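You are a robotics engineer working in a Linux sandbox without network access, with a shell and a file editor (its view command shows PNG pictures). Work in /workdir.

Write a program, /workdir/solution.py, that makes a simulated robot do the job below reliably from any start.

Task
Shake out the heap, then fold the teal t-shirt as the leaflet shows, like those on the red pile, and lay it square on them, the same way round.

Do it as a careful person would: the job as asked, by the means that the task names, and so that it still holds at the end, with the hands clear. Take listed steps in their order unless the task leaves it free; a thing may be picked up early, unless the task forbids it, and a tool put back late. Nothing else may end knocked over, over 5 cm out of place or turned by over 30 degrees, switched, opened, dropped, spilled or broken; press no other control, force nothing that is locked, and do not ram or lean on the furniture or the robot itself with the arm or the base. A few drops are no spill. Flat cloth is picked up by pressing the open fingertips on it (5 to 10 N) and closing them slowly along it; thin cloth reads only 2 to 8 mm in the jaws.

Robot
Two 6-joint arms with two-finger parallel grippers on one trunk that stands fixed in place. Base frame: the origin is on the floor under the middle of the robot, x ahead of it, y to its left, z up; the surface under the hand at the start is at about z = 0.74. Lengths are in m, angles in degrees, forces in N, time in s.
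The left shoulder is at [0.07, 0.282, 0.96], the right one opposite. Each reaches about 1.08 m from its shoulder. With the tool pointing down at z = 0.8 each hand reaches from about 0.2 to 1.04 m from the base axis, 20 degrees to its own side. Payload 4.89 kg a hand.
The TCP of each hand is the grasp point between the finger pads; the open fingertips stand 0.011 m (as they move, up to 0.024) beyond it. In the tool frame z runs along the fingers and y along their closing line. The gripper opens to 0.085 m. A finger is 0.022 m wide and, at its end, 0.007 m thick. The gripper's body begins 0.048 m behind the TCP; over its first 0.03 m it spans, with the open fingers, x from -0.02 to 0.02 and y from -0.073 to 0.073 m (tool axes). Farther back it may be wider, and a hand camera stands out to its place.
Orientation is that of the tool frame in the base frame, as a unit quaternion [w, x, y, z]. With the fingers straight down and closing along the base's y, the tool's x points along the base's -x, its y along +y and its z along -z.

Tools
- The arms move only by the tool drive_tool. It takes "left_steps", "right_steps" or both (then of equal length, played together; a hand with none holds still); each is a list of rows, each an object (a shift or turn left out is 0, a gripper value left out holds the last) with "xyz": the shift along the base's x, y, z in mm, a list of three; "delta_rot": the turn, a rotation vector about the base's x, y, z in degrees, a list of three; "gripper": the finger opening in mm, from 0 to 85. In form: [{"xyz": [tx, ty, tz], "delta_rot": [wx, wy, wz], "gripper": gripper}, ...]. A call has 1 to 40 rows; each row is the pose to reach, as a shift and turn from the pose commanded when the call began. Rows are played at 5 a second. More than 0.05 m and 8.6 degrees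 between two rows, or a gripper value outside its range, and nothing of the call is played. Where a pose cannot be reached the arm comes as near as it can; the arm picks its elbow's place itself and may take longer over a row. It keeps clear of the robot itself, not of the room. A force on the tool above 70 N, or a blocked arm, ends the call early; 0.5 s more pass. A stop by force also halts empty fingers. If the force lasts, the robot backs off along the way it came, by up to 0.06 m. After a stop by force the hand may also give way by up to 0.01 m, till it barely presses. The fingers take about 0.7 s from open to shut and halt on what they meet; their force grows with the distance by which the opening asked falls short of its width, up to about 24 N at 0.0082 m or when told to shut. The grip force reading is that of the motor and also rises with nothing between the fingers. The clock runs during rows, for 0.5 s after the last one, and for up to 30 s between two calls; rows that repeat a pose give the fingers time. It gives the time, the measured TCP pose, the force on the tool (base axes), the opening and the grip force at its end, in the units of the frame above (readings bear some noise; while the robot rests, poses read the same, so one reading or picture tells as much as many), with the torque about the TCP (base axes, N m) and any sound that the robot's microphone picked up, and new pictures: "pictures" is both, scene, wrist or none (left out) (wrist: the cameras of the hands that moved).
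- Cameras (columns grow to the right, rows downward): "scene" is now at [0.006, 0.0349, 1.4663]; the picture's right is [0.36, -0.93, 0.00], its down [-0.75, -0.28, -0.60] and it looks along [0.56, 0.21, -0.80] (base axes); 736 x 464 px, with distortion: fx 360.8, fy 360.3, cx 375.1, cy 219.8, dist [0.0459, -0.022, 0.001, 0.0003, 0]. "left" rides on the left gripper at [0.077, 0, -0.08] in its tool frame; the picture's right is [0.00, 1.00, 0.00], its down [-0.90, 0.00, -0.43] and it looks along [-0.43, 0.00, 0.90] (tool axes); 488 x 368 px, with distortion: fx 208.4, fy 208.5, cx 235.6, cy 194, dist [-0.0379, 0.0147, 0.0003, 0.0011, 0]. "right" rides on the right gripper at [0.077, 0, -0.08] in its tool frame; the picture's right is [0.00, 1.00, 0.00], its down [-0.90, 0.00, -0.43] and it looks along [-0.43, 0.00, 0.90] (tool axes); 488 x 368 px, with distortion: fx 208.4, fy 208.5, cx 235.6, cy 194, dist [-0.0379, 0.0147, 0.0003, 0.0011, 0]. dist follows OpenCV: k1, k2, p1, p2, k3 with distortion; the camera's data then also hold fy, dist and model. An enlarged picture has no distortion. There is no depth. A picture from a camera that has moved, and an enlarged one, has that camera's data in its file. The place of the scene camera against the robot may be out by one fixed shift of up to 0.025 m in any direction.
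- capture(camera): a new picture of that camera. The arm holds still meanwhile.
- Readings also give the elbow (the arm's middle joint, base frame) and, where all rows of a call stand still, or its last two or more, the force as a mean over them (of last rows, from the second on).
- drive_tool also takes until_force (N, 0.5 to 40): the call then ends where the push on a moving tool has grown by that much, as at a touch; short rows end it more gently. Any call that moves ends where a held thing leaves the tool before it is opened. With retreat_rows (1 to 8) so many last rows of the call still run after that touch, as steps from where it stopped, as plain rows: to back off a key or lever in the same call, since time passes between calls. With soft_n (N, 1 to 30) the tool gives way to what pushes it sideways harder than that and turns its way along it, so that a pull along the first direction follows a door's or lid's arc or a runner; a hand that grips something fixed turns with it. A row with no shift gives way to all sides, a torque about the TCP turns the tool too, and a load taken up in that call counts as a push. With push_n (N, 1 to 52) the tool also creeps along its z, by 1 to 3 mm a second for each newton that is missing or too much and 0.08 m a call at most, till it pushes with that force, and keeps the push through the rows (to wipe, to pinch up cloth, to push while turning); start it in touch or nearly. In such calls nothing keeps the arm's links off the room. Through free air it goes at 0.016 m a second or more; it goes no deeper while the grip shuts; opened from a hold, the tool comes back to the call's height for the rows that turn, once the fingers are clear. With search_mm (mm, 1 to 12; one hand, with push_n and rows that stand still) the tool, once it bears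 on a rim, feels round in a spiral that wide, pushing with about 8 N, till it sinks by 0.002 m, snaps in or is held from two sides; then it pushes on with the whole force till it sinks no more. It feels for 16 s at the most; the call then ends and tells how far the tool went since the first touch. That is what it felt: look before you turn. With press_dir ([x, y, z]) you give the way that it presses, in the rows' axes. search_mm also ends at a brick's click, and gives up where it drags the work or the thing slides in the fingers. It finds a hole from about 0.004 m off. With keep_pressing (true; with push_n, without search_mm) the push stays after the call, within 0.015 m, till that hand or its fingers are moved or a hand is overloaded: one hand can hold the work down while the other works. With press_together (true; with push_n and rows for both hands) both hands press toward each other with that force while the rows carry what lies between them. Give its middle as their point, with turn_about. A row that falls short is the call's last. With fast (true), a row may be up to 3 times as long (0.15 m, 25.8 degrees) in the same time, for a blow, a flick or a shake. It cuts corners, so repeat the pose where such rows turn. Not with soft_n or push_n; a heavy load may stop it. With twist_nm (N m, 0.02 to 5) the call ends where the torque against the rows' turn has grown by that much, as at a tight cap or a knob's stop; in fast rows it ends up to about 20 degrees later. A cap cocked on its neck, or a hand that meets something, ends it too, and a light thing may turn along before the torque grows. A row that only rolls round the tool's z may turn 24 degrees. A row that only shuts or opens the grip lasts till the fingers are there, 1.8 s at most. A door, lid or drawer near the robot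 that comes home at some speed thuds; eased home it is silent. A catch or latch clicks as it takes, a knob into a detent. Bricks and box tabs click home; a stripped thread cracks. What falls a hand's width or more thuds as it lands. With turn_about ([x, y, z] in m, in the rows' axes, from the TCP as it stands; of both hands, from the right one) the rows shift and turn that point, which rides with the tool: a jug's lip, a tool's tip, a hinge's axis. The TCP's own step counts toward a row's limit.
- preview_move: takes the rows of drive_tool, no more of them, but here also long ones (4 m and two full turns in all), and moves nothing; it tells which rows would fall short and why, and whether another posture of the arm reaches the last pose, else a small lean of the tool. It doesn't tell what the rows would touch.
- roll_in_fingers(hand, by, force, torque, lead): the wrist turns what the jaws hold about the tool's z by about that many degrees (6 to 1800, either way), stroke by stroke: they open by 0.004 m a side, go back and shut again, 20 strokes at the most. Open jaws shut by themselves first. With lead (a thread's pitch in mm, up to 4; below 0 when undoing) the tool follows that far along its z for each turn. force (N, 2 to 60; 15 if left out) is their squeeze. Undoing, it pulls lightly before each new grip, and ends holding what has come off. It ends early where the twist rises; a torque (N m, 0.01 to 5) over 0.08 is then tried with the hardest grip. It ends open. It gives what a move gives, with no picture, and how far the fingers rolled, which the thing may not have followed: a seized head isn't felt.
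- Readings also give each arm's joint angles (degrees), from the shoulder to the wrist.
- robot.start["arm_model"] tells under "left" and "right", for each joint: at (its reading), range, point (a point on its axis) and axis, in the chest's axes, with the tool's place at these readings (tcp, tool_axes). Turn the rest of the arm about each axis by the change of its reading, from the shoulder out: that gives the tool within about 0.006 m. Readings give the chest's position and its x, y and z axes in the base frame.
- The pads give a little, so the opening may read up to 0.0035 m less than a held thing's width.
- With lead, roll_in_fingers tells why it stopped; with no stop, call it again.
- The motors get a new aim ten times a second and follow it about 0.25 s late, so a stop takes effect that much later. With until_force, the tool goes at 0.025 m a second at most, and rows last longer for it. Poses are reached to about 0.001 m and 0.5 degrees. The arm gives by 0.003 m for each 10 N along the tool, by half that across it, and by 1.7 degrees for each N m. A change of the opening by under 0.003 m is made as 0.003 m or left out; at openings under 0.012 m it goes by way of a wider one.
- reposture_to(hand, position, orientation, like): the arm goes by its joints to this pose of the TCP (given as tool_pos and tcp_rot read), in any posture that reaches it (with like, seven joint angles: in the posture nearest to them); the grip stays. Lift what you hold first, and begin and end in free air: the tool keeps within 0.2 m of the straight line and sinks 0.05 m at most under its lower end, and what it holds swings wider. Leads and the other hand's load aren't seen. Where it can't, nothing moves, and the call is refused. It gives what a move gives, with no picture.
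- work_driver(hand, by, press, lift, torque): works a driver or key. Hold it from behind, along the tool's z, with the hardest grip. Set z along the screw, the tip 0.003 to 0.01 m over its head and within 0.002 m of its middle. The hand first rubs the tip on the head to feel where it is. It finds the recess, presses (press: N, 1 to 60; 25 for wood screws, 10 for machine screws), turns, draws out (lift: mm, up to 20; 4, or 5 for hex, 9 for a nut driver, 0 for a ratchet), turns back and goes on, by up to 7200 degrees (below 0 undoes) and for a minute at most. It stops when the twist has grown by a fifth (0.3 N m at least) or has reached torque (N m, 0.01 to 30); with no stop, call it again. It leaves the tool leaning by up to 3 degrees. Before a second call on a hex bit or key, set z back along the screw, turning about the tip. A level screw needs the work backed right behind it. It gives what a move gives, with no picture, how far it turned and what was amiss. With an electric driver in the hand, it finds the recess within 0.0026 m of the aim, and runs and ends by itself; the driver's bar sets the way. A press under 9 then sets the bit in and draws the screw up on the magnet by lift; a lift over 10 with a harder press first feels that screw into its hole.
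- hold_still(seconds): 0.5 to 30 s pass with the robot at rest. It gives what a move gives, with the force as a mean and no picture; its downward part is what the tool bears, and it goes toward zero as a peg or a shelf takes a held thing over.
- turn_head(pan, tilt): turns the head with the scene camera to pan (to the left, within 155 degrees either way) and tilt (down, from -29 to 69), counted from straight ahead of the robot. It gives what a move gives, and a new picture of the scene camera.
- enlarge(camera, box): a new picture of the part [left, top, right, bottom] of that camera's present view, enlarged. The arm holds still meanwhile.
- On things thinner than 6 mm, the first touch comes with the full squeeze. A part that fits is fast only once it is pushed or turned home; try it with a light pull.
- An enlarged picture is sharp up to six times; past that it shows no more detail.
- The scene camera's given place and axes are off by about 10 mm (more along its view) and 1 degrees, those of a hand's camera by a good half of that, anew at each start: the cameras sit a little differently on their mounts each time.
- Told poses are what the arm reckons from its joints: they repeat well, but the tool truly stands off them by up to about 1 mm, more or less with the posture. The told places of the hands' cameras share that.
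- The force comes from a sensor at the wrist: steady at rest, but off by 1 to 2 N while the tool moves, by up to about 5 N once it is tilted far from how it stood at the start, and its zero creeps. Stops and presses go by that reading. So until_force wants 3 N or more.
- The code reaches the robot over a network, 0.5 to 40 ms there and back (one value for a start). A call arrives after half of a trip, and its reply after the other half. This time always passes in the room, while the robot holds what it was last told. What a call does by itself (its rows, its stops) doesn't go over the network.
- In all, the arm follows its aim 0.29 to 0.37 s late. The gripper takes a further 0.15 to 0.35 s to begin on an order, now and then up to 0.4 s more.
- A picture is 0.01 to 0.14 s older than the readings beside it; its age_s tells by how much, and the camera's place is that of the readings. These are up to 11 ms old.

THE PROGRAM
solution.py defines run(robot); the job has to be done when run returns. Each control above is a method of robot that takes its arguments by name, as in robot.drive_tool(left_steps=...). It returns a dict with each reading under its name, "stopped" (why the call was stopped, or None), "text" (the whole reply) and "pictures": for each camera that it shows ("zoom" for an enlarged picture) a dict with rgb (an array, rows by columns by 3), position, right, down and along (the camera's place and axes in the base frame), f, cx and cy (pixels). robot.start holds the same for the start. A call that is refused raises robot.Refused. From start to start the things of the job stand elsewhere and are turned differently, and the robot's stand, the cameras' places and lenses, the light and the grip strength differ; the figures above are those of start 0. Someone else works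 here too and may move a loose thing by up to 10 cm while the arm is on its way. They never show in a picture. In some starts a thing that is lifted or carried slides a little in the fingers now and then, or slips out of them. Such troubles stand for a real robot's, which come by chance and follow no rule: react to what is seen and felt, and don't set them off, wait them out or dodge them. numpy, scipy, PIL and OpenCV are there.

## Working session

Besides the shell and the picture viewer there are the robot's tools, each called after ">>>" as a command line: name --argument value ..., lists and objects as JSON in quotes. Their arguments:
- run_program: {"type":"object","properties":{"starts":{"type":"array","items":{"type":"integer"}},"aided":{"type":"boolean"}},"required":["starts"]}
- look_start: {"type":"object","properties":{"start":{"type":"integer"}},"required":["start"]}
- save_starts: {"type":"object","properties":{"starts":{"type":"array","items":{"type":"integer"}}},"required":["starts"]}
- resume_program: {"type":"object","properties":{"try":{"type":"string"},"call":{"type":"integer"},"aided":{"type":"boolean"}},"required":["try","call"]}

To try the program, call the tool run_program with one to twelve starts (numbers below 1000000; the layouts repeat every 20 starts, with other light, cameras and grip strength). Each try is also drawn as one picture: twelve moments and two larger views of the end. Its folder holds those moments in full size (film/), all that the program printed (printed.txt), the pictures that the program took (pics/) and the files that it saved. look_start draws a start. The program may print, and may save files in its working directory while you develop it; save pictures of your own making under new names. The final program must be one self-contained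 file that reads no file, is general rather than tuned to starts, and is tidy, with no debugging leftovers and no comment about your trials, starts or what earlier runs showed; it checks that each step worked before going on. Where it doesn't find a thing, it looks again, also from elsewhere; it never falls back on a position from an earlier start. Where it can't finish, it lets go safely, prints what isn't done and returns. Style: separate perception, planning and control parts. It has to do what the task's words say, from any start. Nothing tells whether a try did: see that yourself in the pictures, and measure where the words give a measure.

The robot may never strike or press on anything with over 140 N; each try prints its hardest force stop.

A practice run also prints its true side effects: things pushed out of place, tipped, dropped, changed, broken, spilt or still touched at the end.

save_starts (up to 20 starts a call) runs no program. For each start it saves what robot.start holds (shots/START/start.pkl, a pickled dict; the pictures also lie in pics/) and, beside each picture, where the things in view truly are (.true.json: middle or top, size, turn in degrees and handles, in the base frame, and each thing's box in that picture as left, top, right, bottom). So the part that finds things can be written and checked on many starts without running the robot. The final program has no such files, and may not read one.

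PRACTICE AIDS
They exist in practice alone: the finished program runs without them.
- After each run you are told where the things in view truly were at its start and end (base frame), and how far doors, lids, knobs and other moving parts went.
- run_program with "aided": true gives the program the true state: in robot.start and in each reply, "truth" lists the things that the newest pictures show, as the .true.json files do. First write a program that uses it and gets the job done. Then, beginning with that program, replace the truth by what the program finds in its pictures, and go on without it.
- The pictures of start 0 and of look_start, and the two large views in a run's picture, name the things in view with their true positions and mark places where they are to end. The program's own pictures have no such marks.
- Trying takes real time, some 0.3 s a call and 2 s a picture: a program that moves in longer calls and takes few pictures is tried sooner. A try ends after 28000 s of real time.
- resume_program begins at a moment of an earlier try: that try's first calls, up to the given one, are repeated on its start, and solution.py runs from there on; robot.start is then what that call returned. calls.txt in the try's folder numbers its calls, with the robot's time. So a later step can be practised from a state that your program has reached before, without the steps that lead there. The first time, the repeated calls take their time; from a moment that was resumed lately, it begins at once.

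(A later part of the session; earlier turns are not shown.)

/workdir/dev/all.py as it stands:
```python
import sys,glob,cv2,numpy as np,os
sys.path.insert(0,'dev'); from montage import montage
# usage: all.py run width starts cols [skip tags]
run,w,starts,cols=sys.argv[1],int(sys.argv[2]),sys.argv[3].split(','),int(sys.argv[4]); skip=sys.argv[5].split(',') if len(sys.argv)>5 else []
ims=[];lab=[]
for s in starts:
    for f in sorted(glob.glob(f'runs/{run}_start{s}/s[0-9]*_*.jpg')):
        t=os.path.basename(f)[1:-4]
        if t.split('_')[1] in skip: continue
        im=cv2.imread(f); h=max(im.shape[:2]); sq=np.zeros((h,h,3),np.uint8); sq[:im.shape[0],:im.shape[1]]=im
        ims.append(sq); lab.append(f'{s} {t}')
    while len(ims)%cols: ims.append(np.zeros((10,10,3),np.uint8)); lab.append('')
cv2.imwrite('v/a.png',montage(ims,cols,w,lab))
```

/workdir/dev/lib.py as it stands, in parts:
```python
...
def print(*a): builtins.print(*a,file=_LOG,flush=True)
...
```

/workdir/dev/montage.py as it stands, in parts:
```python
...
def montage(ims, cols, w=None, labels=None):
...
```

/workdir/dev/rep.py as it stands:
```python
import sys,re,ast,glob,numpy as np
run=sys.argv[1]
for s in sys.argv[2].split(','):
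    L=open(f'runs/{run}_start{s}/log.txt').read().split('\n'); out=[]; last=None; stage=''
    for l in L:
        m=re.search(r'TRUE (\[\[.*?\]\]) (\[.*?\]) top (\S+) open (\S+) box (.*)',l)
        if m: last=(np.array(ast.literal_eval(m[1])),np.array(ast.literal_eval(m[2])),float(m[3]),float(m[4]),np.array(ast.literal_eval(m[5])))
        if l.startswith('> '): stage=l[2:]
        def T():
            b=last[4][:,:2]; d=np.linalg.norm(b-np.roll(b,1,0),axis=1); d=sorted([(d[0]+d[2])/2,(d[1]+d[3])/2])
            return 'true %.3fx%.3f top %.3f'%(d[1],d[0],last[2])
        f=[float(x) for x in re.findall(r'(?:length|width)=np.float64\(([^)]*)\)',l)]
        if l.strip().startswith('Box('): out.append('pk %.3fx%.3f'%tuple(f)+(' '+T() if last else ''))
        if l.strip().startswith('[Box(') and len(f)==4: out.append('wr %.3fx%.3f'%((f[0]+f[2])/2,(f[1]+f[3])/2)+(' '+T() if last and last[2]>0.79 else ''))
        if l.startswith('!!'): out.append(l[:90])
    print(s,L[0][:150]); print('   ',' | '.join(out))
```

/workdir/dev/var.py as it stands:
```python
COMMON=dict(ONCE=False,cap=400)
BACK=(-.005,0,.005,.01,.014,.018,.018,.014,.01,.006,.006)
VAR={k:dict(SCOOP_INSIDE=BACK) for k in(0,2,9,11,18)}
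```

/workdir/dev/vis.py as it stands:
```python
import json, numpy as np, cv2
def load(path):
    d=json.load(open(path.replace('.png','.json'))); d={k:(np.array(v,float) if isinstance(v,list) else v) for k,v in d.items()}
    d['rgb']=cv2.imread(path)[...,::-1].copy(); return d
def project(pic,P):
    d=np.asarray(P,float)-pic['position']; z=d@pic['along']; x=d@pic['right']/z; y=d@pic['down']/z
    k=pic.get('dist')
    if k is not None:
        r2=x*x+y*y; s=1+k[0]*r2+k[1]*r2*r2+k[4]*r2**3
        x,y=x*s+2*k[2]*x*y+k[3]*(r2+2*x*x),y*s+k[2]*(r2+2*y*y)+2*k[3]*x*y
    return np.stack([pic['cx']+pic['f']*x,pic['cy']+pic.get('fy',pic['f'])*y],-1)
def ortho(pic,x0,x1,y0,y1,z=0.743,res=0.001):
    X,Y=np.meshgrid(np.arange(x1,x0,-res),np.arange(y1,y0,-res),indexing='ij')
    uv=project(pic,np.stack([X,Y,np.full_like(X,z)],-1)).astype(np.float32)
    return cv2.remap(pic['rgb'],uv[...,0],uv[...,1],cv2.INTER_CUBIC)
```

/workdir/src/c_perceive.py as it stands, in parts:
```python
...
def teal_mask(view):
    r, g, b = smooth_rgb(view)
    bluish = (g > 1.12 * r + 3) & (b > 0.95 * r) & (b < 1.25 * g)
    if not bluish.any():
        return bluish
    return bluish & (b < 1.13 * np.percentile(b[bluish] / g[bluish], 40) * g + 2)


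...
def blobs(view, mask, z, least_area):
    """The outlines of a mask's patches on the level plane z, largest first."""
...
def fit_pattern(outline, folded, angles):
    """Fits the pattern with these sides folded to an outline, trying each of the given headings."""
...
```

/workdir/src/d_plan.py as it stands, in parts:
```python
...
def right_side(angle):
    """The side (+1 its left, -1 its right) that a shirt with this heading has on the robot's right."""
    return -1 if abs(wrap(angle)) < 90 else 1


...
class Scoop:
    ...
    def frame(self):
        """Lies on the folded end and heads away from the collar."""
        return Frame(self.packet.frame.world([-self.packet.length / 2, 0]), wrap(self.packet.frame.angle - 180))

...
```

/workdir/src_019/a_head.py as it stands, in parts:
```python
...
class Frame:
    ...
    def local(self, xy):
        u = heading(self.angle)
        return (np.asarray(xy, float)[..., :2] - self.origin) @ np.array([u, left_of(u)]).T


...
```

View /workdir/v/a.png

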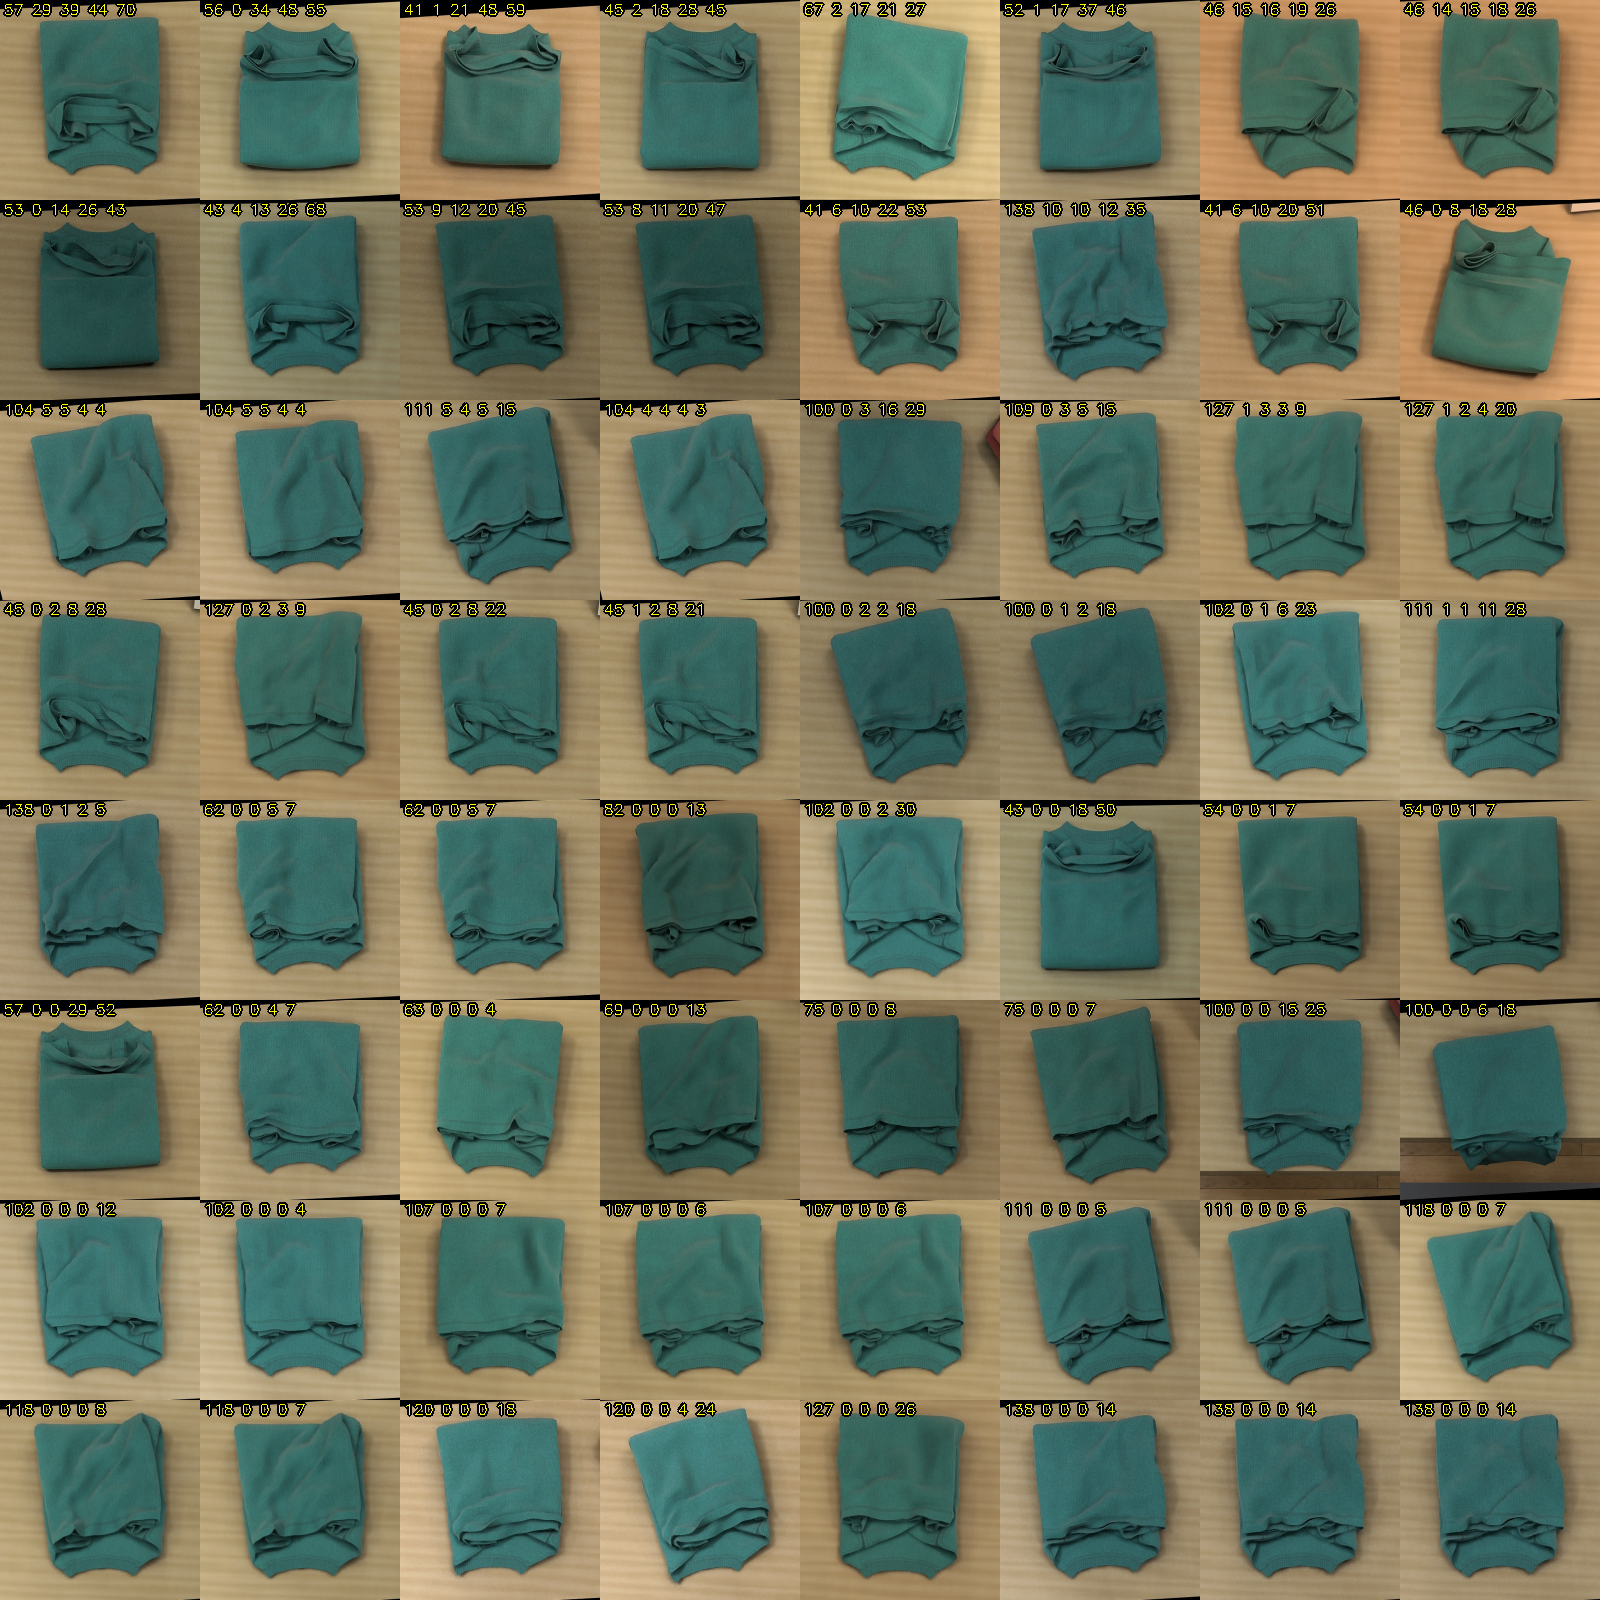

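```bash
cd /workdir; python dev/all.py 020 300 115,131 6 curtain,trail,heap
```

```text
(no output)
```

View /workdir/v/a.png

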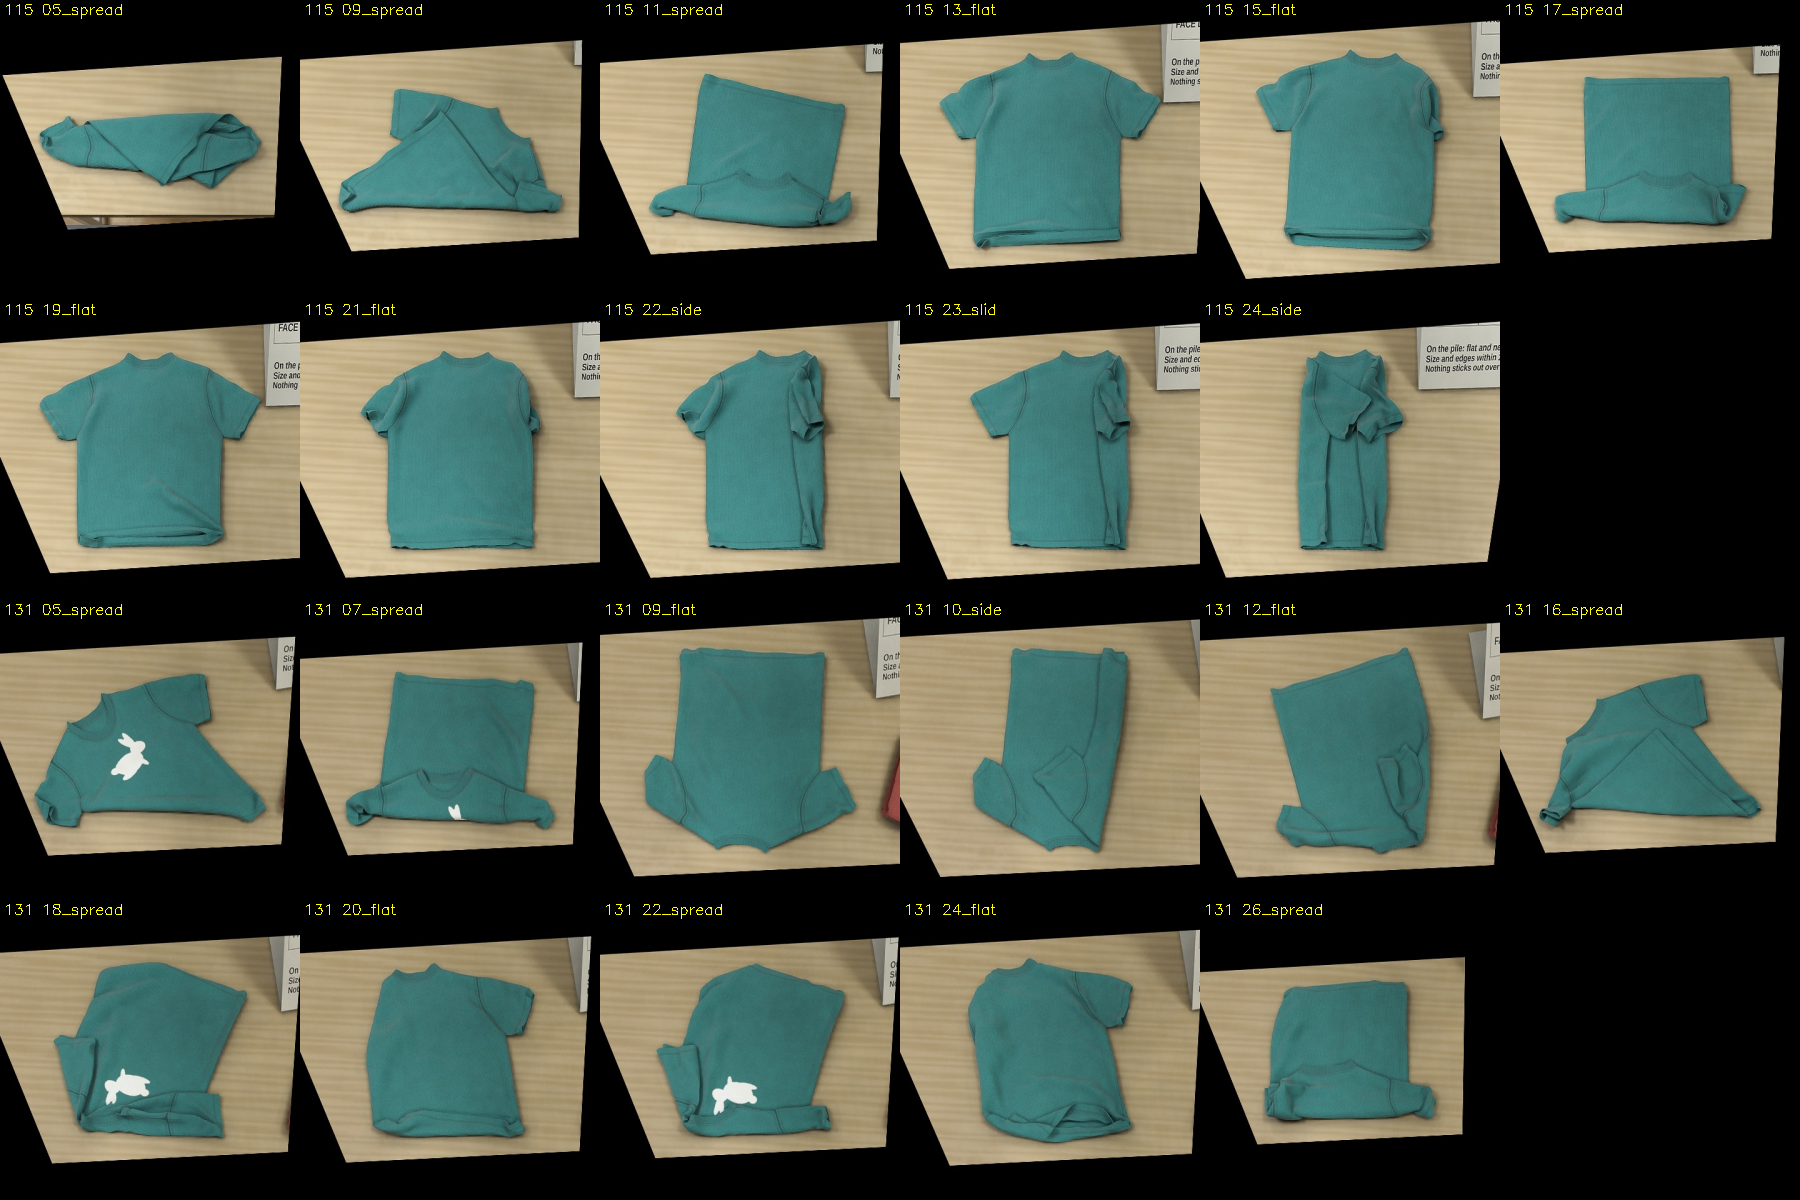

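```bash
cd /workdir; cat runs/020_start107/printed.txt | cut -c1-600; python - <<'E'
import pickle,json,glob
f=sorted(glob.glob('shots/*/pics/*scene.true.json')+glob.glob('shots/*/*scene.true.json'))[0]
for t in json.load(open(f)) if isinstance(json.load(open(f)),list) else json.load(open(f)).values(): print(str(t)[:700])
E
for r in 016 019 020; do python dev/rep.py $r $(ls -d runs/${r}_* | sed 's/.*start//' | paste -sd,) | grep wr | sed 's/.*| wr \(.*\)| wr \(.*\)$/\2/' | cut -c1-120; done
```

```text
0.0
[{'name': 'teal t-shirt', 'centre': [0.455, 0.301, 0.772], 'corners': [[0.357, 0.345, 0.742], [0.526, 0.201, 0.744], [0.556, 0.25, 0.744], [0.407, 0.418, 0.748]], 'top_z': 0.851, 'own_corners': [[0.534, 0.305, 0.741], [0.462, 0.296, 0.741], [0.406, 0.399, 0.741], [0.51, 0.224, 0.741]], 'lies_open': 0.2, 'neck': [0.371, 0.323, 0.745], 'box': [288, 181, 389, 249]}, {'name': 'folded red t-shirt', 'centre': [0.479, -0.232, 0.771], 'size': [0.189, 0.229, 0.021], 'yaw': -60.0, 'tilt': 0, 'foot_top_z': [0.761, 0.782], 'box': [523, 231, 651, 334]}, {'name': 'folded red t-shirt', 'centre': [0.485, -0.228, 0.75], 'size': [0.189, 0.229, 0.021], 'yaw': -63.0, 'tilt': 0, 'foot_top_z': [0.738, 0.762], 'bo
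0.217x0.189 true 0.189x0.188 top 0.815
    pk 0.222x0.180 true 0.206x0.178 top 0.779 | pk 0.239x0.180 true 0.209x0.178 top 0.774 | wr 0.218x0.179 | pk 0.239x0.
0.209x0.175 true 0.203x0.178 top 0.813
0.197x0.180 true 0.192x0.176 top 0.821
0.204x0.180 true 0.187x0.186 top 0.821 | !! inspect the shirt did not lie square on the pile | !! turn the shirt did not
    pk 0.221x0.183 true 0.207x0.178 top 0.778 | pk 0.237x0.183 true 0.206x0.181 top 0.777 | wr 0.219x0.180 | pk 0.237x0.
0.220x0.187 true 0.203x0.174 top 0.819
0.207x0.186 true 0.184x0.182 top 0.819
0.216x0.177 true 0.193x0.171 top 0.820
0.209x0.187 true 0.187x0.184 top 0.821
0.214x0.184 true 0.188x0.180 top 0.819
0.156x0.237 true 0.257x0.155 top 0.827 | !! inspect the shirt did not lie square on the pile | !! turn the shirt did not
0.211x0.189 true 0.196x0.176 top 0.817
    !! find_two_ends the shirt was not in the fingers after a pinch | !! step the shirt was not in the fingers after a p
0.212x0.190 true 0.193x0.188 top 0.816
    pk 0.246x0.187 true 0.217x0.177 top 0.778 | pk 0.249x0.186 true 0.217x0.177 top 0.778 | pk 0.248x0.187 true 0.217x0.
0.191x0.188 true 0.186x0.174 top 0.836 | !! inspect the shirt did not lie square on the pile | !! turn the shirt did not
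0.203x0.201 true 0.188x0.182 top 0.832 | !! inspect the shirt did not lie square on the pile | !! turn the shirt did not
0.232x0.213 true 0.203x0.180 top 0.831 | !! inspect the shirt did not lie square on the pile | !! turn the shirt did not
0.200x0.184 true 0.189x0.171 top 0.823
0.210x0.199 true 0.199x0.179 top 0.817 | !! inspect the shirt did not lie square on the pile | !! turn the shirt did not
0.229x0.205 true 0.209x0.183 top 0.816
0.211x0.189 true 0.200x0.187 top 0.816
0.220x0.198 true 0.205x0.184 top 0.817
0.216x0.211 true 0.190x0.185 top 0.827
0.242x0.185 true 0.257x0.138 top 0.827 | !! inspect the shirt did not lie square on the pile | !! turn the shirt did not
0.216x0.198 true 0.204x0.191 top 0.820
0.209x0.211 true 0.203x0.178 top 0.818
```

```bash
cd /workdir; cat > dev/t12.py <<'E'
import sys,glob,re,cv2,numpy as np
exec(''.join(open(f).read() for f in sorted(glob.glob('src/[a-d]_*.py'))))
np.set_printoptions(precision=0,suppress=True,linewidth=200)
class Top:
    def __init__(s,f,h): s.rgb=cv2.imread(f)[...,::-1].copy(); s.h=h
    def on_plane(s,px,z): return (s.h-np.asarray(px,float)*(2*s.h/480))[:,::-1]
    def rays(s,px): return np.tile([0,0,-1.],(len(px),1))
for run in sys.argv[1].split(','):
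  for d in sorted(glob.glob(f'runs/{run}_*')):
    for f in sorted(glob.glob(d+'/s*.jpg')):
        tag=f.split('_')[-1][:-4]
        if tag not in('flat','side','slid','heap'): continue
        v=Top(f,0.33); o=blobs(v,teal_mask(v),0,0.04)
        if not o: continue
        o=o[0]
        fits=[(fit_pattern(o,fo,[a]),fo) for a in(0,180) for fo in([],[right_side(a)],[1,-1])]
        fit,fo=min(fits,key=lambda x:x[0].misfit)
        if fit.misfit>0.023: continue
        u,w=fit.frame.local(o).T; r=right_side(fit.frame.angle); w=-r*w
        us=(0.03,0.1,0.17,0.24,0.31,0.38)
        L=np.array([w[abs(u-a)<0.005].max() for a in us])*1000; R=np.array([-w[abs(u-a)<0.005].min() for a in us])*1000
        print(d[10:].ljust(9),f.split('/')[-1][:-4].ljust(9),len(fo),'%4.0f'%fit.frame.angle,'mis %2.0f'%(fit.misfit*1000),'len %.0f'%(np.ptp(u)*1000),'width',L+R, 'reach L %.0f R %.0f'%(w.max()*1000,-w.min()*1000) if len(fo)<2 else '', ['L' if t!=r else 'R' for t in fit.tucked])
E
python dev/t12.py 016,020
```

```text
tart21    s01_heap  0   -0 mis  6 len 448 width [330. 330. 330. 330. 492. 394.] reach L 258 R 257 []
tart21    s02_side  1    0 mis  6 len 448 width [252. 256. 259. 257. 336. 289.] reach L 260 R 92 []
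tart21    s03_side  2    1 mis  4 len 447 width [177. 184. 184. 183. 177. 175.]  []
tart23    s01_heap  0    0 mis  7 len 448 width [331. 331. 330. 331. 492. 394.] reach L 258 R 257 []
tart23    s02_side  1    0 mis  7 len 447 width [250. 254. 257. 256. 337. 288.] reach L 259 R 92 []
tart23    s03_side  2    1 mis  5 len 445 width [175. 182. 184. 183. 180. 178.]  []
tart25    s01_heap  0   -1 mis  6 len 448 width [330. 330. 330. 330. 492. 397.] reach L 258 R 257 []
tart25    s02_side  1   -1 mis  6 len 447 width [250. 253. 255. 254. 331. 284.] reach L 256 R 90 []
tart25    s03_side  2   -1 mis  5 len 445 width [177. 182. 184. 184. 182. 178.]  []
tart26    s01_heap  0   -1 mis  7 len 446 width [329. 329. 329. 329. 489. 392.] reach L 256 R 257 []
tart26    s02_side  1   -0 mis  7 len 446 width [250. 252. 253. 253. 332. 283.] reach L 257 R 90 []
tart26    s03_side  2   -0 mis  6 len 443 width [175. 180. 184. 183. 180. 177.]  []
tart28    s01_heap  0    0 mis  7 len 447 width [330. 329. 329. 330. 491. 396.] reach L 257 R 257 []
tart28    s02_side  1    1 mis  8 len 445 width [249. 254. 257. 256. 336. 287.] reach L 258 R 91 []
tart28    s03_side  2    0 mis  6 len 444 width [176. 183. 184. 183. 180. 179.]  []
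tart30    s01_heap  0    0 mis  7 len 447 width [331. 331. 330. 330. 492. 395.] reach L 257 R 257 []
tart30    s02_side  1    0 mis  7 len 448 width [250. 256. 256. 256. 337. 285.] reach L 259 R 91 []
tart30    s03_side  2    1 mis  5 len 445 width [178. 183. 184. 183. 180. 177.]  []
tart32    s01_heap  0    0 mis  6 len 449 width [331. 331. 333. 331. 492. 398.] reach L 259 R 258 []
tart32    s02_side  1    0 mis  6 len 449 width [248. 253. 256. 254. 335. 287.] reach L 258 R 90 []
tart32    s03_side  2    0 mis  5 len 446 width [179. 184. 186. 186. 182. 177.]  []
tart33    s01_heap  0    0 mis  7 len 447 width [329. 329. 329. 330. 492. 397.] reach L 257 R 257 []
tart33    s02_side  1   -0 mis 10 len 447 width [249. 253. 253. 253. 331. 278.] reach L 258 R 89 []
tart33    s03_side  2    1 mis  7 len 444 width [177. 182. 184. 183. 182. 175.]  []
tart34    s01_heap  0   -1 mis  7 len 446 width [330. 330. 330. 330. 490. 393.] reach L 258 R 257 []
tart34    s02_side  1   -0 mis  9 len 444 width [249. 253. 256. 256. 336. 283.] reach L 258 R 90 []
tart34    s03_side  2  178 mis 16 len 444 width [154. 167. 167. 173. 176. 177.]  []
tart36    s01_heap  0   -0 mis  8 len 446 width [330. 331. 330. 330. 491. 393.] reach L 257 R 257 []
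tart36    s02_side  1   -1 mis  7 len 446 width [250. 254. 255. 254. 333. 283.] reach L 256 R 90 []
tart36    s03_side  2   -0 mis  5 len 444 width [178. 183. 186. 184. 180. 177.]  []
tart37    s01_heap  0    0 mis  7 len 447 width [330. 330. 330. 330. 492. 392.] reach L 257 R 257 []
tart37    s02_side  1    0 mis  9 len 444 width [250. 256. 259. 257. 333. 285.] reach L 258 R 92 []
tart37    s03_side  2    1 mis  5 len 444 width [177. 183. 184. 182. 178. 175.]  []
tart39    s01_heap  0   -3 mis  6 len 447 width [329. 331. 330. 331. 491. 396.] reach L 258 R 257 []
tart39    s02_side  1   -2 mis  7 len 446 width [253. 256. 258. 255. 331. 287.] reach L 257 R 92 []
tart39    s03_side  2   -2 mis  5 len 446 width [176. 181. 183. 182. 179. 175.]  []
tart100   s07_flat  0  179 mis 10 len 447 width [319. 319. 319. 323. 417. 351.] reach L 186 R 249 ['L']
tart100   s08_side  1  178 mis 10 len 451 width [264. 263. 259. 257. 278. 259.] reach L 196 R 95 ['L']
tart100   s09_slid  1  180 mis 14 len 449 width [264. 268. 264. 260. 335. 265.] reach L 254 R 97 []
tart100   s10_side  2 -180 mis 10 len 448 width [182. 191. 195. 190. 182. 168.]  []
tart102   s09_flat  0 -179 mis 12 len 440 width [319. 315. 316. 325. 462. 348.] reach L 227 R 243 ['L']
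tart102   s10_side  1 -179 mis 12 len 458 width [246. 259. 264. 267. 329. 271.] reach L 243 R 94 []
tart102   s11_side  2 -178 mis 13 len 458 width [176. 198. 204. 202. 194. 190.]  []
tart104   s09_flat  0  179 mis 13 len 442 width [316. 316. 319. 325. 444. 346.] reach L 204 R 247 ['L']
tart104   s10_side  1  179 mis  9 len 450 width [254. 257. 261. 265. 307. 266.] reach L 218 R 92 ['L']
tart104   s11_slid  1  180 mis 11 len 451 width [257. 262. 265. 265. 337. 290.] reach L 257 R 95 []
tart104   s12_side  2  180 mis  9 len 451 width [187. 191. 194. 193. 187. 186.]  []
tart107   s13_flat  0  180 mis 13 len 443 width [324. 320. 323. 323. 441. 354.] reach L 208 R 240 ['L']
tart107   s14_side  1  179 mis 10 len 462 width [254. 257. 261. 259. 305. 269.] reach L 219 R 93 ['L']
tart107   s15_slid  1  179 mis 11 len 458 width [259. 265. 268. 265. 342. 273.] reach L 257 R 97 []
tart107   s16_side  2 -179 mis 13 len 459 width [195. 204. 198. 193. 190. 181.]  []
tart109   s07_flat  0 -180 mis 13 len 443 width [322. 320. 322. 325. 463. 369.] reach L 245 R 238 []
tart109   s08_side  1  180 mis 10 len 453 width [255. 257. 257. 259. 333. 283.] reach L 254 R 91 []
tart109   s09_side  2  180 mis  9 len 451 width [187. 193. 194. 190. 187. 186.]  []
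tart111   s09_flat  0  179 mis 15 len 439 width [322. 319. 319. 325. 422. 324.] reach L 184 R 245 ['L']
tart111   s10_side  1  179 mis 13 len 447 width [248. 250. 256. 260. 283. 246.] reach L 199 R 90 ['L']
tart111   s11_slid  1  179 mis 16 len 443 width [254. 257. 259. 260. 337. 286.] reach L 256 R 93 []
tart111   s12_side  2 -179 mis 12 len 447 width [195. 198. 194. 191. 191. 183.]  []
tart115   s15_flat  0   -4 mis 19 len 436 width [315. 318. 319. 315. 393. 333.] reach L 245 R 172 ['R']
tart115   s19_flat  0    0 mis 22 len 428 width [316. 315. 316. 319. 472. 345.] reach L 241 R 244 []
tart115   s21_flat  0   -1 mis 16 len 436 width [313. 319. 320. 319. 388. 296.] reach L 227 R 167 ['L', 'R']
tart115   s22_side  1   -0 mis 12 len 437 width [252. 258. 256. 257. 318. 248.] reach L 235 R 90 ['L']
tart115   s23_slid  1   -0 mis 17 len 437 width [253. 263. 261. 260. 333. 264.] reach L 255 R 96 []
tart118   s07_flat  0 -179 mis 14 len 438 width [325. 320. 322. 326. 454. 352.] reach L 228 R 239 ['L']
tart118   s08_side  1 -180 mis 14 len 450 width [263. 263. 265. 265. 331. 273.] reach L 243 R 94 []
tart118   s09_side  2 -178 mis 13 len 452 width [184. 198. 202. 198. 194. 182.]  []
tart120   s07_flat  0 -179 mis 16 len 438 width [318. 316. 321. 325. 411. 359.] reach L 246 R 182 ['R']
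tart120   s09_flat  0 -179 mis 16 len 434 width [322. 321. 322. 325. 422. 358.] reach L 249 R 196 ['R']
tart120   s10_side  1 -179 mis 16 len 441 width [249. 259. 264. 267. 342. 277.] reach L 260 R 95 []
tart120   s11_slid  1 -179 mis 15 len 437 width [253. 265. 268. 270. 348. 277.] reach L 261 R 98 []
tart120   s12_side  2 -174 mis 17 len 452 width [171. 189. 189. 187. 184. 173.]  []
tart127   s11_flat  0 -180 mis 15 len 450 width [318. 316. 314. 316. 444. 351.] reach L 215 R 239 ['L']
tart127   s12_side  1  179 mis 11 len 454 width [250. 259. 263. 263. 314. 274.] reach L 226 R 93 ['L']
tart127   s13_slid  1  180 mis 15 len 447 width [253. 263. 267. 264. 342. 276.] reach L 258 R 96 []
tart127   s14_side  2  180 mis 10 len 450 width [180. 193. 195. 190. 190. 187.]  []
tart131   s09_flat  0  176 mis 12 len 446 width [318. 314. 317. 322. 455. 360.] reach L 222 R 246 ['L']
tart138   s09_flat  0 -180 mis 15 len 435 width [320. 315. 318. 323. 471. 357.] reach L 245 R 245 []
tart138   s10_side  1  179 mis 14 len 442 width [268. 259. 263. 261. 331. 277.] reach L 257 R 99 []
tart138   s11_side  2  179 mis 12 len 445 width [197. 190. 197. 193. 190. 184.]  []
```

```bash
cd /workdir; for s in 104 120; do echo == $s; awk '/!! step the shirt did not lie/{p=1} p' runs/020_start$s/log.txt | grep -v "enlarge\|capture" | cut -c1-330 | head -36; done; python - <<'E'
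import sys,glob,cv2; sys.path.insert(0,'dev'); from montage import montage
fs=sorted(glob.glob('runs/020_start104/film/*'))[-4:]+sorted(glob.glob('runs/020_start120/film/*'))[-2:]
cv2.imwrite('v/a.png',montage([cv2.imread(f) for f in fs],3,600,[f[13:] for f in fs]))
E
```

```text
== 104
!! step the shirt did not lie square on the pile
> let_go
  #175 drive t=284.0 r=2976 l[0.55, 0.29, 1.224] F[0.6, -0.1, 1.0] o45.1 g0.1 r[0.549, -0.29, 1.224] F[-0.6, -0.6, -0.9] o45.1 g0.0
> step
> look 0.003
  area 0.048 [ 0.469 -0.272] print 0.107
  fit [] misfit 0.1501 tucked [1, -1] [ 0.247 -0.253] -4.0
> find_two_ends
  #178 drive t=286.8 r=2980 l[0.351, 0.699, 1.224] F[0.3, -0.1, 0.2] o45.1 g0.1
  #179 drive t=288.3 r=2982 r[0.473, -0.266, 0.924] F[0.3, -1.5, 0.1] o49.9 g0.0
  #180 drive t=289.6 r=2984 r[0.472, -0.266, 0.834] F[-0.1, -1.1, 0.4] o49.9 g0.1
  #181 drive t=291.5 r=2997 r[0.473, -0.267, 0.811] F[0.1, -1.1, 2.2] o50.4 g0.1 >> stopped in row 1 (right hand): the force on the tool changed by as much as was asked; the commanded pose now lies on the row's line, as far along as the tool got
  #182 drive t=297.2 r=3093 r[0.473, -0.266, 0.812] F[-0.6, -0.7, 5.6] o6.5 g18.8
  #183 drive t=299.8 r=3130 r[0.491, -0.022, 1.349] F[-0.6, -1.8, -0.9] o6.5 g18.0
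  #184 drive t=301.9 r=3150 r[0.492, -0.022, 1.349] F[-0.5, -1.2, -0.2] o6.5 g17.8
  #185 drive t=306.5 r=3189 r[0.488, 0.48, 0.792] F[-2.0, -2.4, 0.2] o6.0 g17.9
  #186 drive t=309.1 r=3206 r[0.488, 0.48, 0.792] F[-1.6, -1.9, 0.2] o45.1 g0.2
  #187 drive t=310.1 r=3212 r[0.488, 0.48, 0.892] F[-1.1, -2.5, 0.7] o45.1 g0.1
  #188 drive t=312.5 r=3214 r[0.549, -0.29, 1.224] F[0.2, -0.8, -0.3] o45.1 g0.2
> look
  #189 drive t=315.1 r=3216 l[0.548, 0.292, 1.224] F[0.5, 0.7, 0.8] o45.1 g0.2
  area 0.043 [0.47  0.352] print 0.000
  #192 drive t=317.0 r=3220 l[0.397, 0.214, 0.845] F[-0.2, 0.4, 0.4] o36.0 g0.0
  #193 drive t=319.2 r=3228 l[0.398, 0.212, 0.768] F[0.1, 0.5, 1.3] o36.4 g0.3
  #194 drive t=321.0 r=3243 l[0.398, 0.212, 0.768] F[0.3, 0.7, 7.7] o3.2 g37.9
  #195 drive t=323.7 r=3263 l[0.491, -0.023, 1.349] F[-0.1, 0.8, 0.1] o3.2 g37.3
  #196 drive t=325.7 r=3275 l[0.491, -0.023, 1.349] F[-0.7, 0.4, -0.1] o3.2 g38.2
  #197 drive t=329.4 r=3303 l[0.492, 0.485, 0.794] F[0.5, 0.3, 0.3] o3.2 g37.8
> look
  area 0.054 [0.527 0.303] print 0.000
  #200 drive t=332.3 r=3334 r[0.588, 0.122, 0.844] F[-0.9, -1.6, 0.4] o36.0 g0.0
  #201 drive t=334.5 r=3354 r[0.586, 0.122, 0.769] F[0.2, -1.8, 0.5] o36.0 g0.1
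  #202 drive t=337.3 r=3379 r[0.586, 0.122, 0.768] F[-0.5, 0.1, 6.3] o3.6 g37.3
> lay_by_corners
> hang 0.554 0.34 0.53 0
  #203 drive t=338.4 r=3388 l[0.492, 0.486, 0.873] F[0.3, 0.1, 0.3] o3.2 g37.6 r[0.586, 0.122, 0.843] F[-0.7, -1.4, -0.5] o3.6 g38.1
== 120
!! step the shirt did not lie square on the pile
> let_go
  #205 drive t=347.8 r=3262 l[0.55, 0.29, 1.224] F[0.0, 0.3, 0.4] o44.8 g0.0 r[0.55, -0.29, 1.224] F[0.2, 0.1, 0.3] o45.1 g0.1
> step
> look 0.003
  area 0.052 [ 0.452 -0.251] print 0.000
  fit [] misfit 0.1359 tucked [1, -1] [ 0.24  -0.246] -1.6
> find_two_ends
  #208 drive t=350.6 r=3266 l[0.352, 0.699, 1.224] F[-0.6, 0.5, 0.4] o44.8 g0.0
  #209 drive t=352.0 r=3268 r[0.462, -0.254, 0.924] F[0.4, -0.3, 0.0] o50.3 g0.1
  #210 drive t=353.2 r=3273 r[0.462, -0.254, 0.834] F[0.6, 0.0, 0.2] o50.3 g0.1
  #211 drive t=355.2 r=3296 r[0.462, -0.254, 0.81] F[0.3, 0.4, 2.1] o50.3 g0.2 >> stopped in row 1 (right hand): the force on the tool changed by as much as was asked; the commanded pose now lies on the row's line, as far along as the tool got
  #212 drive t=358.0 r=3337 r[0.462, -0.254, 0.811] F[0.1, -0.3, 3.6] o4.4 g26.1
  #213 drive t=360.6 r=3358 r[0.491, -0.014, 1.349] F[0.3, -0.4, -0.8] o4.4 g25.6
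  #214 drive t=362.8 r=3369 r[0.492, -0.014, 1.349] F[0.4, -0.1, -0.2] o4.4 g25.8
  #215 drive t=366.4 r=3394 r[0.487, 0.485, 0.793] F[-0.5, 0.1, -0.9] o4.4 g25.3
  #216 drive t=367.6 r=3403 r[0.487, 0.485, 0.792] F[-0.2, 0.0, -1.1] o44.4 g0.0
  #217 drive t=368.6 r=3409 r[0.488, 0.485, 0.891] F[0.0, 0.5, -1.6] o44.4 g0.1
  #218 drive t=371.0 r=3412 r[0.549, -0.291, 1.224] F[0.3, -0.1, -0.4] o44.4 g0.1
> look
  #219 drive t=372.8 r=3414 l[0.549, 0.29, 1.224] F[0.1, 0.9, 0.2] o44.8 g0.1
  area 0.055 [0.471 0.322] print 0.000
  #222 drive t=375.4 r=3419 l[0.377, 0.154, 0.843] F[0.1, 1.1, 0.8] o35.5 g0.0
  #223 drive t=376.6 r=3425 l[0.378, 0.152, 0.769] F[0.4, 1.2, 0.0] o35.5 g0.2
  #224 drive t=382.7 r=3475 l[0.378, 0.152, 0.768] F[0.8, 1.9, 8.1] o5.6 g3.1
  #225 drive t=384.1 r=3486 l[0.406, 0.111, 1.028] F[-0.3, 0.6, -0.6] o0.0 g20.8 >> stopped in row 5 (left hand): the held thing left the tool; the commanded pose is now the measured one
!! find_two_ends a hand did not get where it had to go
!! step a hand did not get where it had to go
> let_go
  #226 drive t=385.5 r=3488 l[0.406, 0.111, 1.028] F[-0.4, 0.7, -0.7] o45.5 g0.0 r[0.55, -0.29, 1.224] F[0.7, -0.5, 0.0] o44.4 g0.0
  #227 drive t=386.7 r=3490 l[0.55, 0.29, 1.224] F[-0.9, 0.4, -0.8] o45.5 g0.0
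> step
> look 0.003
  area 0.057 [0.473 0.305] print 0.000
  fit [] misfit 0.1554 tucked [1, -1] [0.684 0.229] 166.3
  #230 drive t=389.8 r=3495 l[0.511, 0.485, 0.844] F[0.6, 0.5, 0.7] o36.3 g0.1 r[0.565, 0.207, 0.845] F[0.0, 0.4, -0.3] o36.3 g0.0
```

View /workdir/v/a.png

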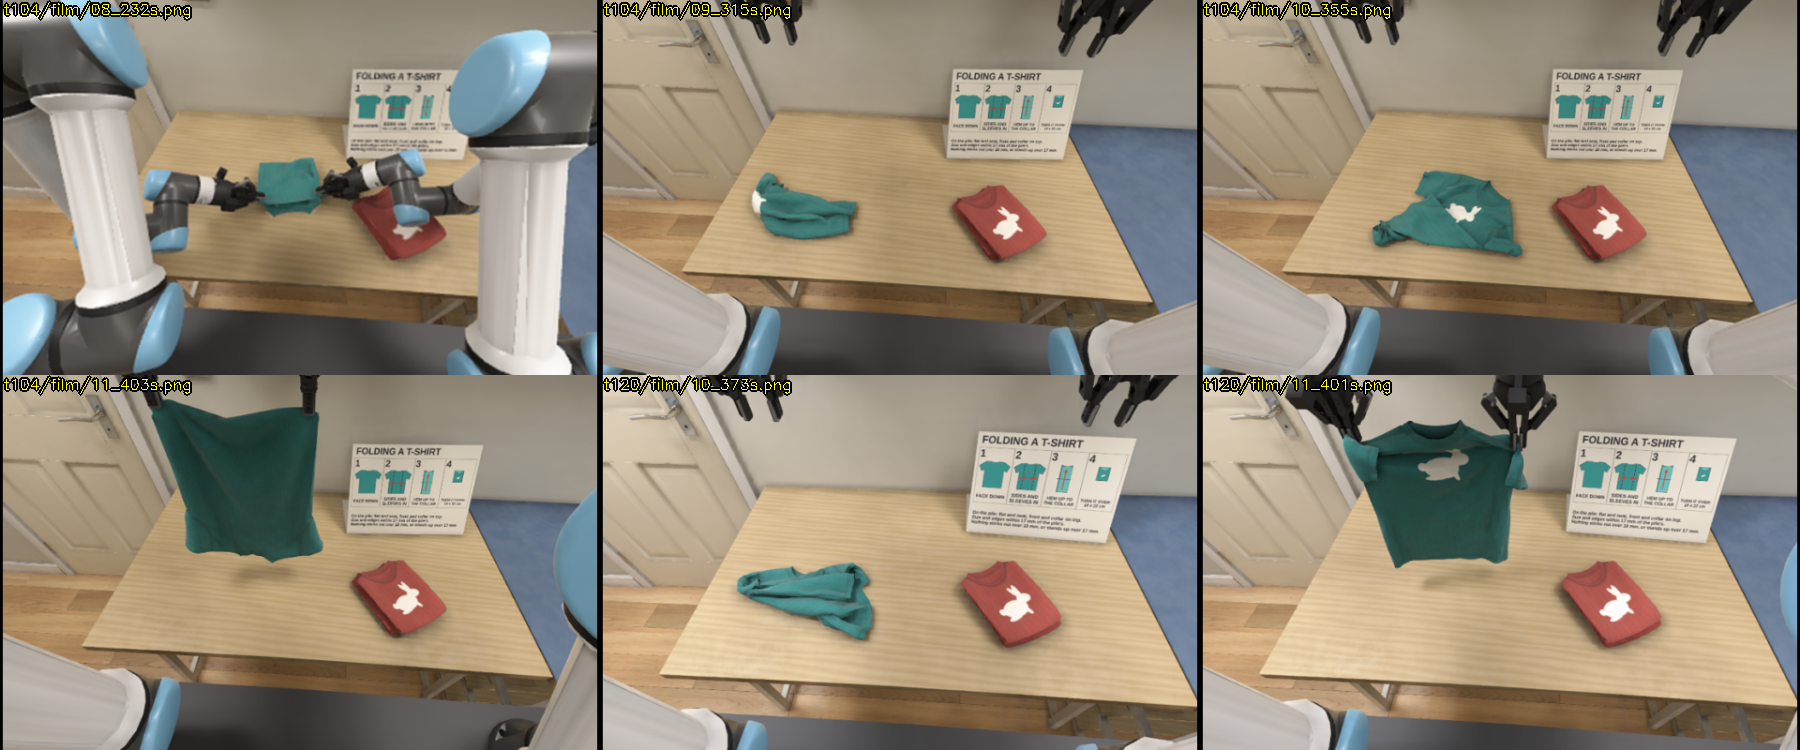

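```bash
cd /workdir; cat dev/dry.py | cut -c1-220; cat dev/ik.py | cut -c1-220
```

```text
# kinematic dry run of the planning and control code with made-up outlines
import sys,glob,pickle; sys.path.insert(0,'dev')
exec(''.join(open(f).read() for f in sorted(glob.glob('src/[a-z]_*.py'))))
from vis import load
class Fake:
    class Refused(Exception): pass
    def __init__(s):
        s.start={}; s.t=0
        for h in HANDS: s.start.update({h+'_tool_pos':REST[h].tcp,h+'_tcp_rot':[0,0,1,0],h+'_opening':0.085})
        s.start['stopped']=None; s.r=dict(s.start); s.pic=load(sorted(glob.glob('runs/008_start3/pics/*scene*.png'))[-1])
    def drive_tool(s,fast=False,**k):
        r=dict(s.r)
        for h in HANDS:
            rows=k.get(h+'_steps')
            if not rows: continue
            assert 1<=len(rows)<=40
            w,x,y,z=r[h+'_tcp_rot']; R=Rotation.from_quat([x,y,z,w]); P=np.array(r[h+'_tool_pos']); lp,lr=np.zeros(3),Rotation.identity(); st=[]
            for row in rows:
                p,q=np.array(row['xyz'])/1000,Rotation.from_rotvec(row['delta_rot'],degrees=True); m=3 if fast else 1
                assert np.linalg.norm(p-lp)<0.05*m and np.degrees((q*lr.inv()).magnitude())<8.6*m,(p-lp,fast)
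                lp,lr=p,q; st.append(stretch(h,Pose(P+p+(q*R).apply([0,0,TIP]),q*R)))
                c=clearance(h,Pose(P+p+(q*R).apply([0,0,TIP]),q*R),j.arms.obstacles)
                if c<0.062: print('  close',h,round(c,3),(P+p).round(2),[f.name for f in __import__('traceback').extract_stack()][-6:-2])
                if 'gripper' in row: r[h+'_opening']=max(0.003,row['gripper']/1000)
            if max(st)>0.815 or min(st)<0.14: print('  reach',h,round(min(st),3),round(max(st),3),(P+p).round(2),[f.name for f in __import__('traceback').extract_stack()][-6:-2])
            x,y,z,w=(q*R).as_quat(); r[h+'_tcp_rot']=[w,x,y,z]; r[h+'_tool_pos']=P+p; n=len(rows)
        s.t+=n*0.2+0.5; s.r=r; return r
    def preview_move(s,**k):
        assert all(len(v)<=40 for v in k.values()); return {}
    def capture(s,camera): return {'pictures':{camera:s.pic}}
    def enlarge(s,**k): return {'pictures':{'zoom':s.pic}}
def poly(F,folded=()): return resample(F.world(np.array(list(pattern(folded).values()))))
exec(open('dev/var.py').read())
_wr=within_reach
def within_reach(h,p,o):
    r=_wr(h,p,o); a=np.degrees((r.rot*p.rot.inv()).magnitude())
    if a>1 and clearance(h,p,o)<ARM_CLEARANCE: print('    leant',h,round(a),p.tip.round(2),'gap %.3f'%clearance(h,p,o),[f.name for f in __import__('traceback').extract_stack()][-7:-3])
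    return r
for near,left,pc,pa,lc,la,flip in((0.204,0.6,(0.41,-0.237),-18,(0.731,-0.302),9,0),(0.204,0.6,(0.41,-0.237),-18,(0.731,-0.302),9,1),(0.28,0.62,(0.48,-0.23),30,(0.818,-0.356),-4,1),(0.2,0.42,(0.4,-0.54),6,(0.783,-0.426),5
    r=Fake(); j=Job(r); j.eyes.wide=r.pic; j.view=View(r.pic); P=Box(Frame(np.array(pc),pa),.229,.189)
    j.scene=Scene(Table(near,near+.7,left),resample(Box(Frame(np.array(lc),la),.193,.42).corners(),0.01),resample(P.corners())); j.arms.obstacles=j.scene.obstacles
    y=spread_line(j.scene); x0=hem_line(j.scene,1 if flip else -1)+(0.025 if flip else -0.025); F=Frame(np.array([x0,y]),180*flip); print('case',near,y,F,'gap %.3f'%clearance('right',Pose(over((.722,.024),0),attitude()),
    heap=resample(np.array([[near+.12,.2],[near+.12,.38],[near+.33,.38],[near+.33,.2]])); tr=resample(np.array([[near+.24,.35],[near+.14,0.1],[near+.24,-.06],[near+.34,0.1]]))
    rt=1 if flip else -1; sh=folding_shift(fit_pattern(poly(F,[rt]),[rt],[F.angle]),j.scene); F2=Frame(F.origin+(0 if sh is None else sh),F.angle)
    B=Box(Frame(F2.world([.33,0]),F.angle),.225,.188); T=Box(turning_place(j.scene),.225,.188)
    diag=resample(np.array([[.36,y+.24],[.36,y-.24],[.68,y-.12],[.62,y+.12]]))
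    seq=[heap,tr,tr,diag,resample(np.array([[.68,y+.166],[.68,y-.166],[.45,y-.166],[.36,y-.25],[.36,y+.25],[.45,y+.166]])),poly(F),poly(F,[rt])]+([poly(F2,[rt])] if sh is not None else [])+[poly(F2,[1,-1]),resample(B.cor
    def look(height=0,hands=HANDS): j.arms.rest(hands); return seq.pop(0)
    def measure(spot,mask,h):
        for yaw in(-80,100): pose=viewing_pose(spot,yaw); j.arms.move({"right": [replace(pose, rot=attitude(10)), pose] if yaw > 0 else pose}, 0.6)
        return [resample(P.corners())]*2
    j.look=look; j.measure=measure; j.survey=lambda:None; collar_heading=lambda o:pa; find_hem_corner=lambda v,o:None; crease_share=lambda v,b:0; blobs=lambda *a:[]; collar_points=lambda o,f:COLLAR_POINTS
    shares=[0.0 if flip else 0.02,0,0.1]; print_share=lambda v:shares.pop(0)
    while not j.done: j.step()
    print('done',r.t,len(seq))
import pickle,numpy as np
from scipy.spatial.transform import Rotation as R_
from scipy import optimize as O_
_M=pickle.load(open('/workdir/shots/3/start.pkl','rb'))['arm_model']
def fk(h,q):
    m=_M[h]; P=np.array(m['point']+[m['tcp']],float); A=np.array(m['axis'],float); T=np.array(m['tool_axes'],float); qq=np.insert(q,2,0)
    for k in range(7):
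        if k==2: continue
        r=R_.from_rotvec(A[k]/np.linalg.norm(A[k])*np.radians(qq[k]-m['at'][k])); P[k+1:]=P[k]+r.apply(P[k+1:]-P[k]); A[k+1:]=r.apply(A[k+1:]); T=r.apply(T)
    return P+[0,0,0.96],A,R_.from_matrix(T.T)
def home(h): return np.delete(np.array(_M[h]['at'],float),2)
def ik(h,tcp,rot,q):
    def f(q): P,A,r=fk(h,q); return np.r_[P[-1]-tcp,0.2*(r*rot.inv()).as_rotvec()]
    s=O_.least_squares(f,q,x_scale=50,method='lm'); return s.x,np.linalg.norm(s.fun)
def follow(h,poses,n=4):
    q=home(h); P,A,r=fk(h,q); p=P[-1]; out=[]
    for g in poses:
        d=(g.rot*r.inv()).as_rotvec()
        for s in np.arange(1,n+1)/n: q,e=ik(h,p+s*(g.tcp-p),R_.from_rotvec(s*d)*r,q)
        p,r=g.tcp,g.rot; out.append(q.copy())
    return out
```

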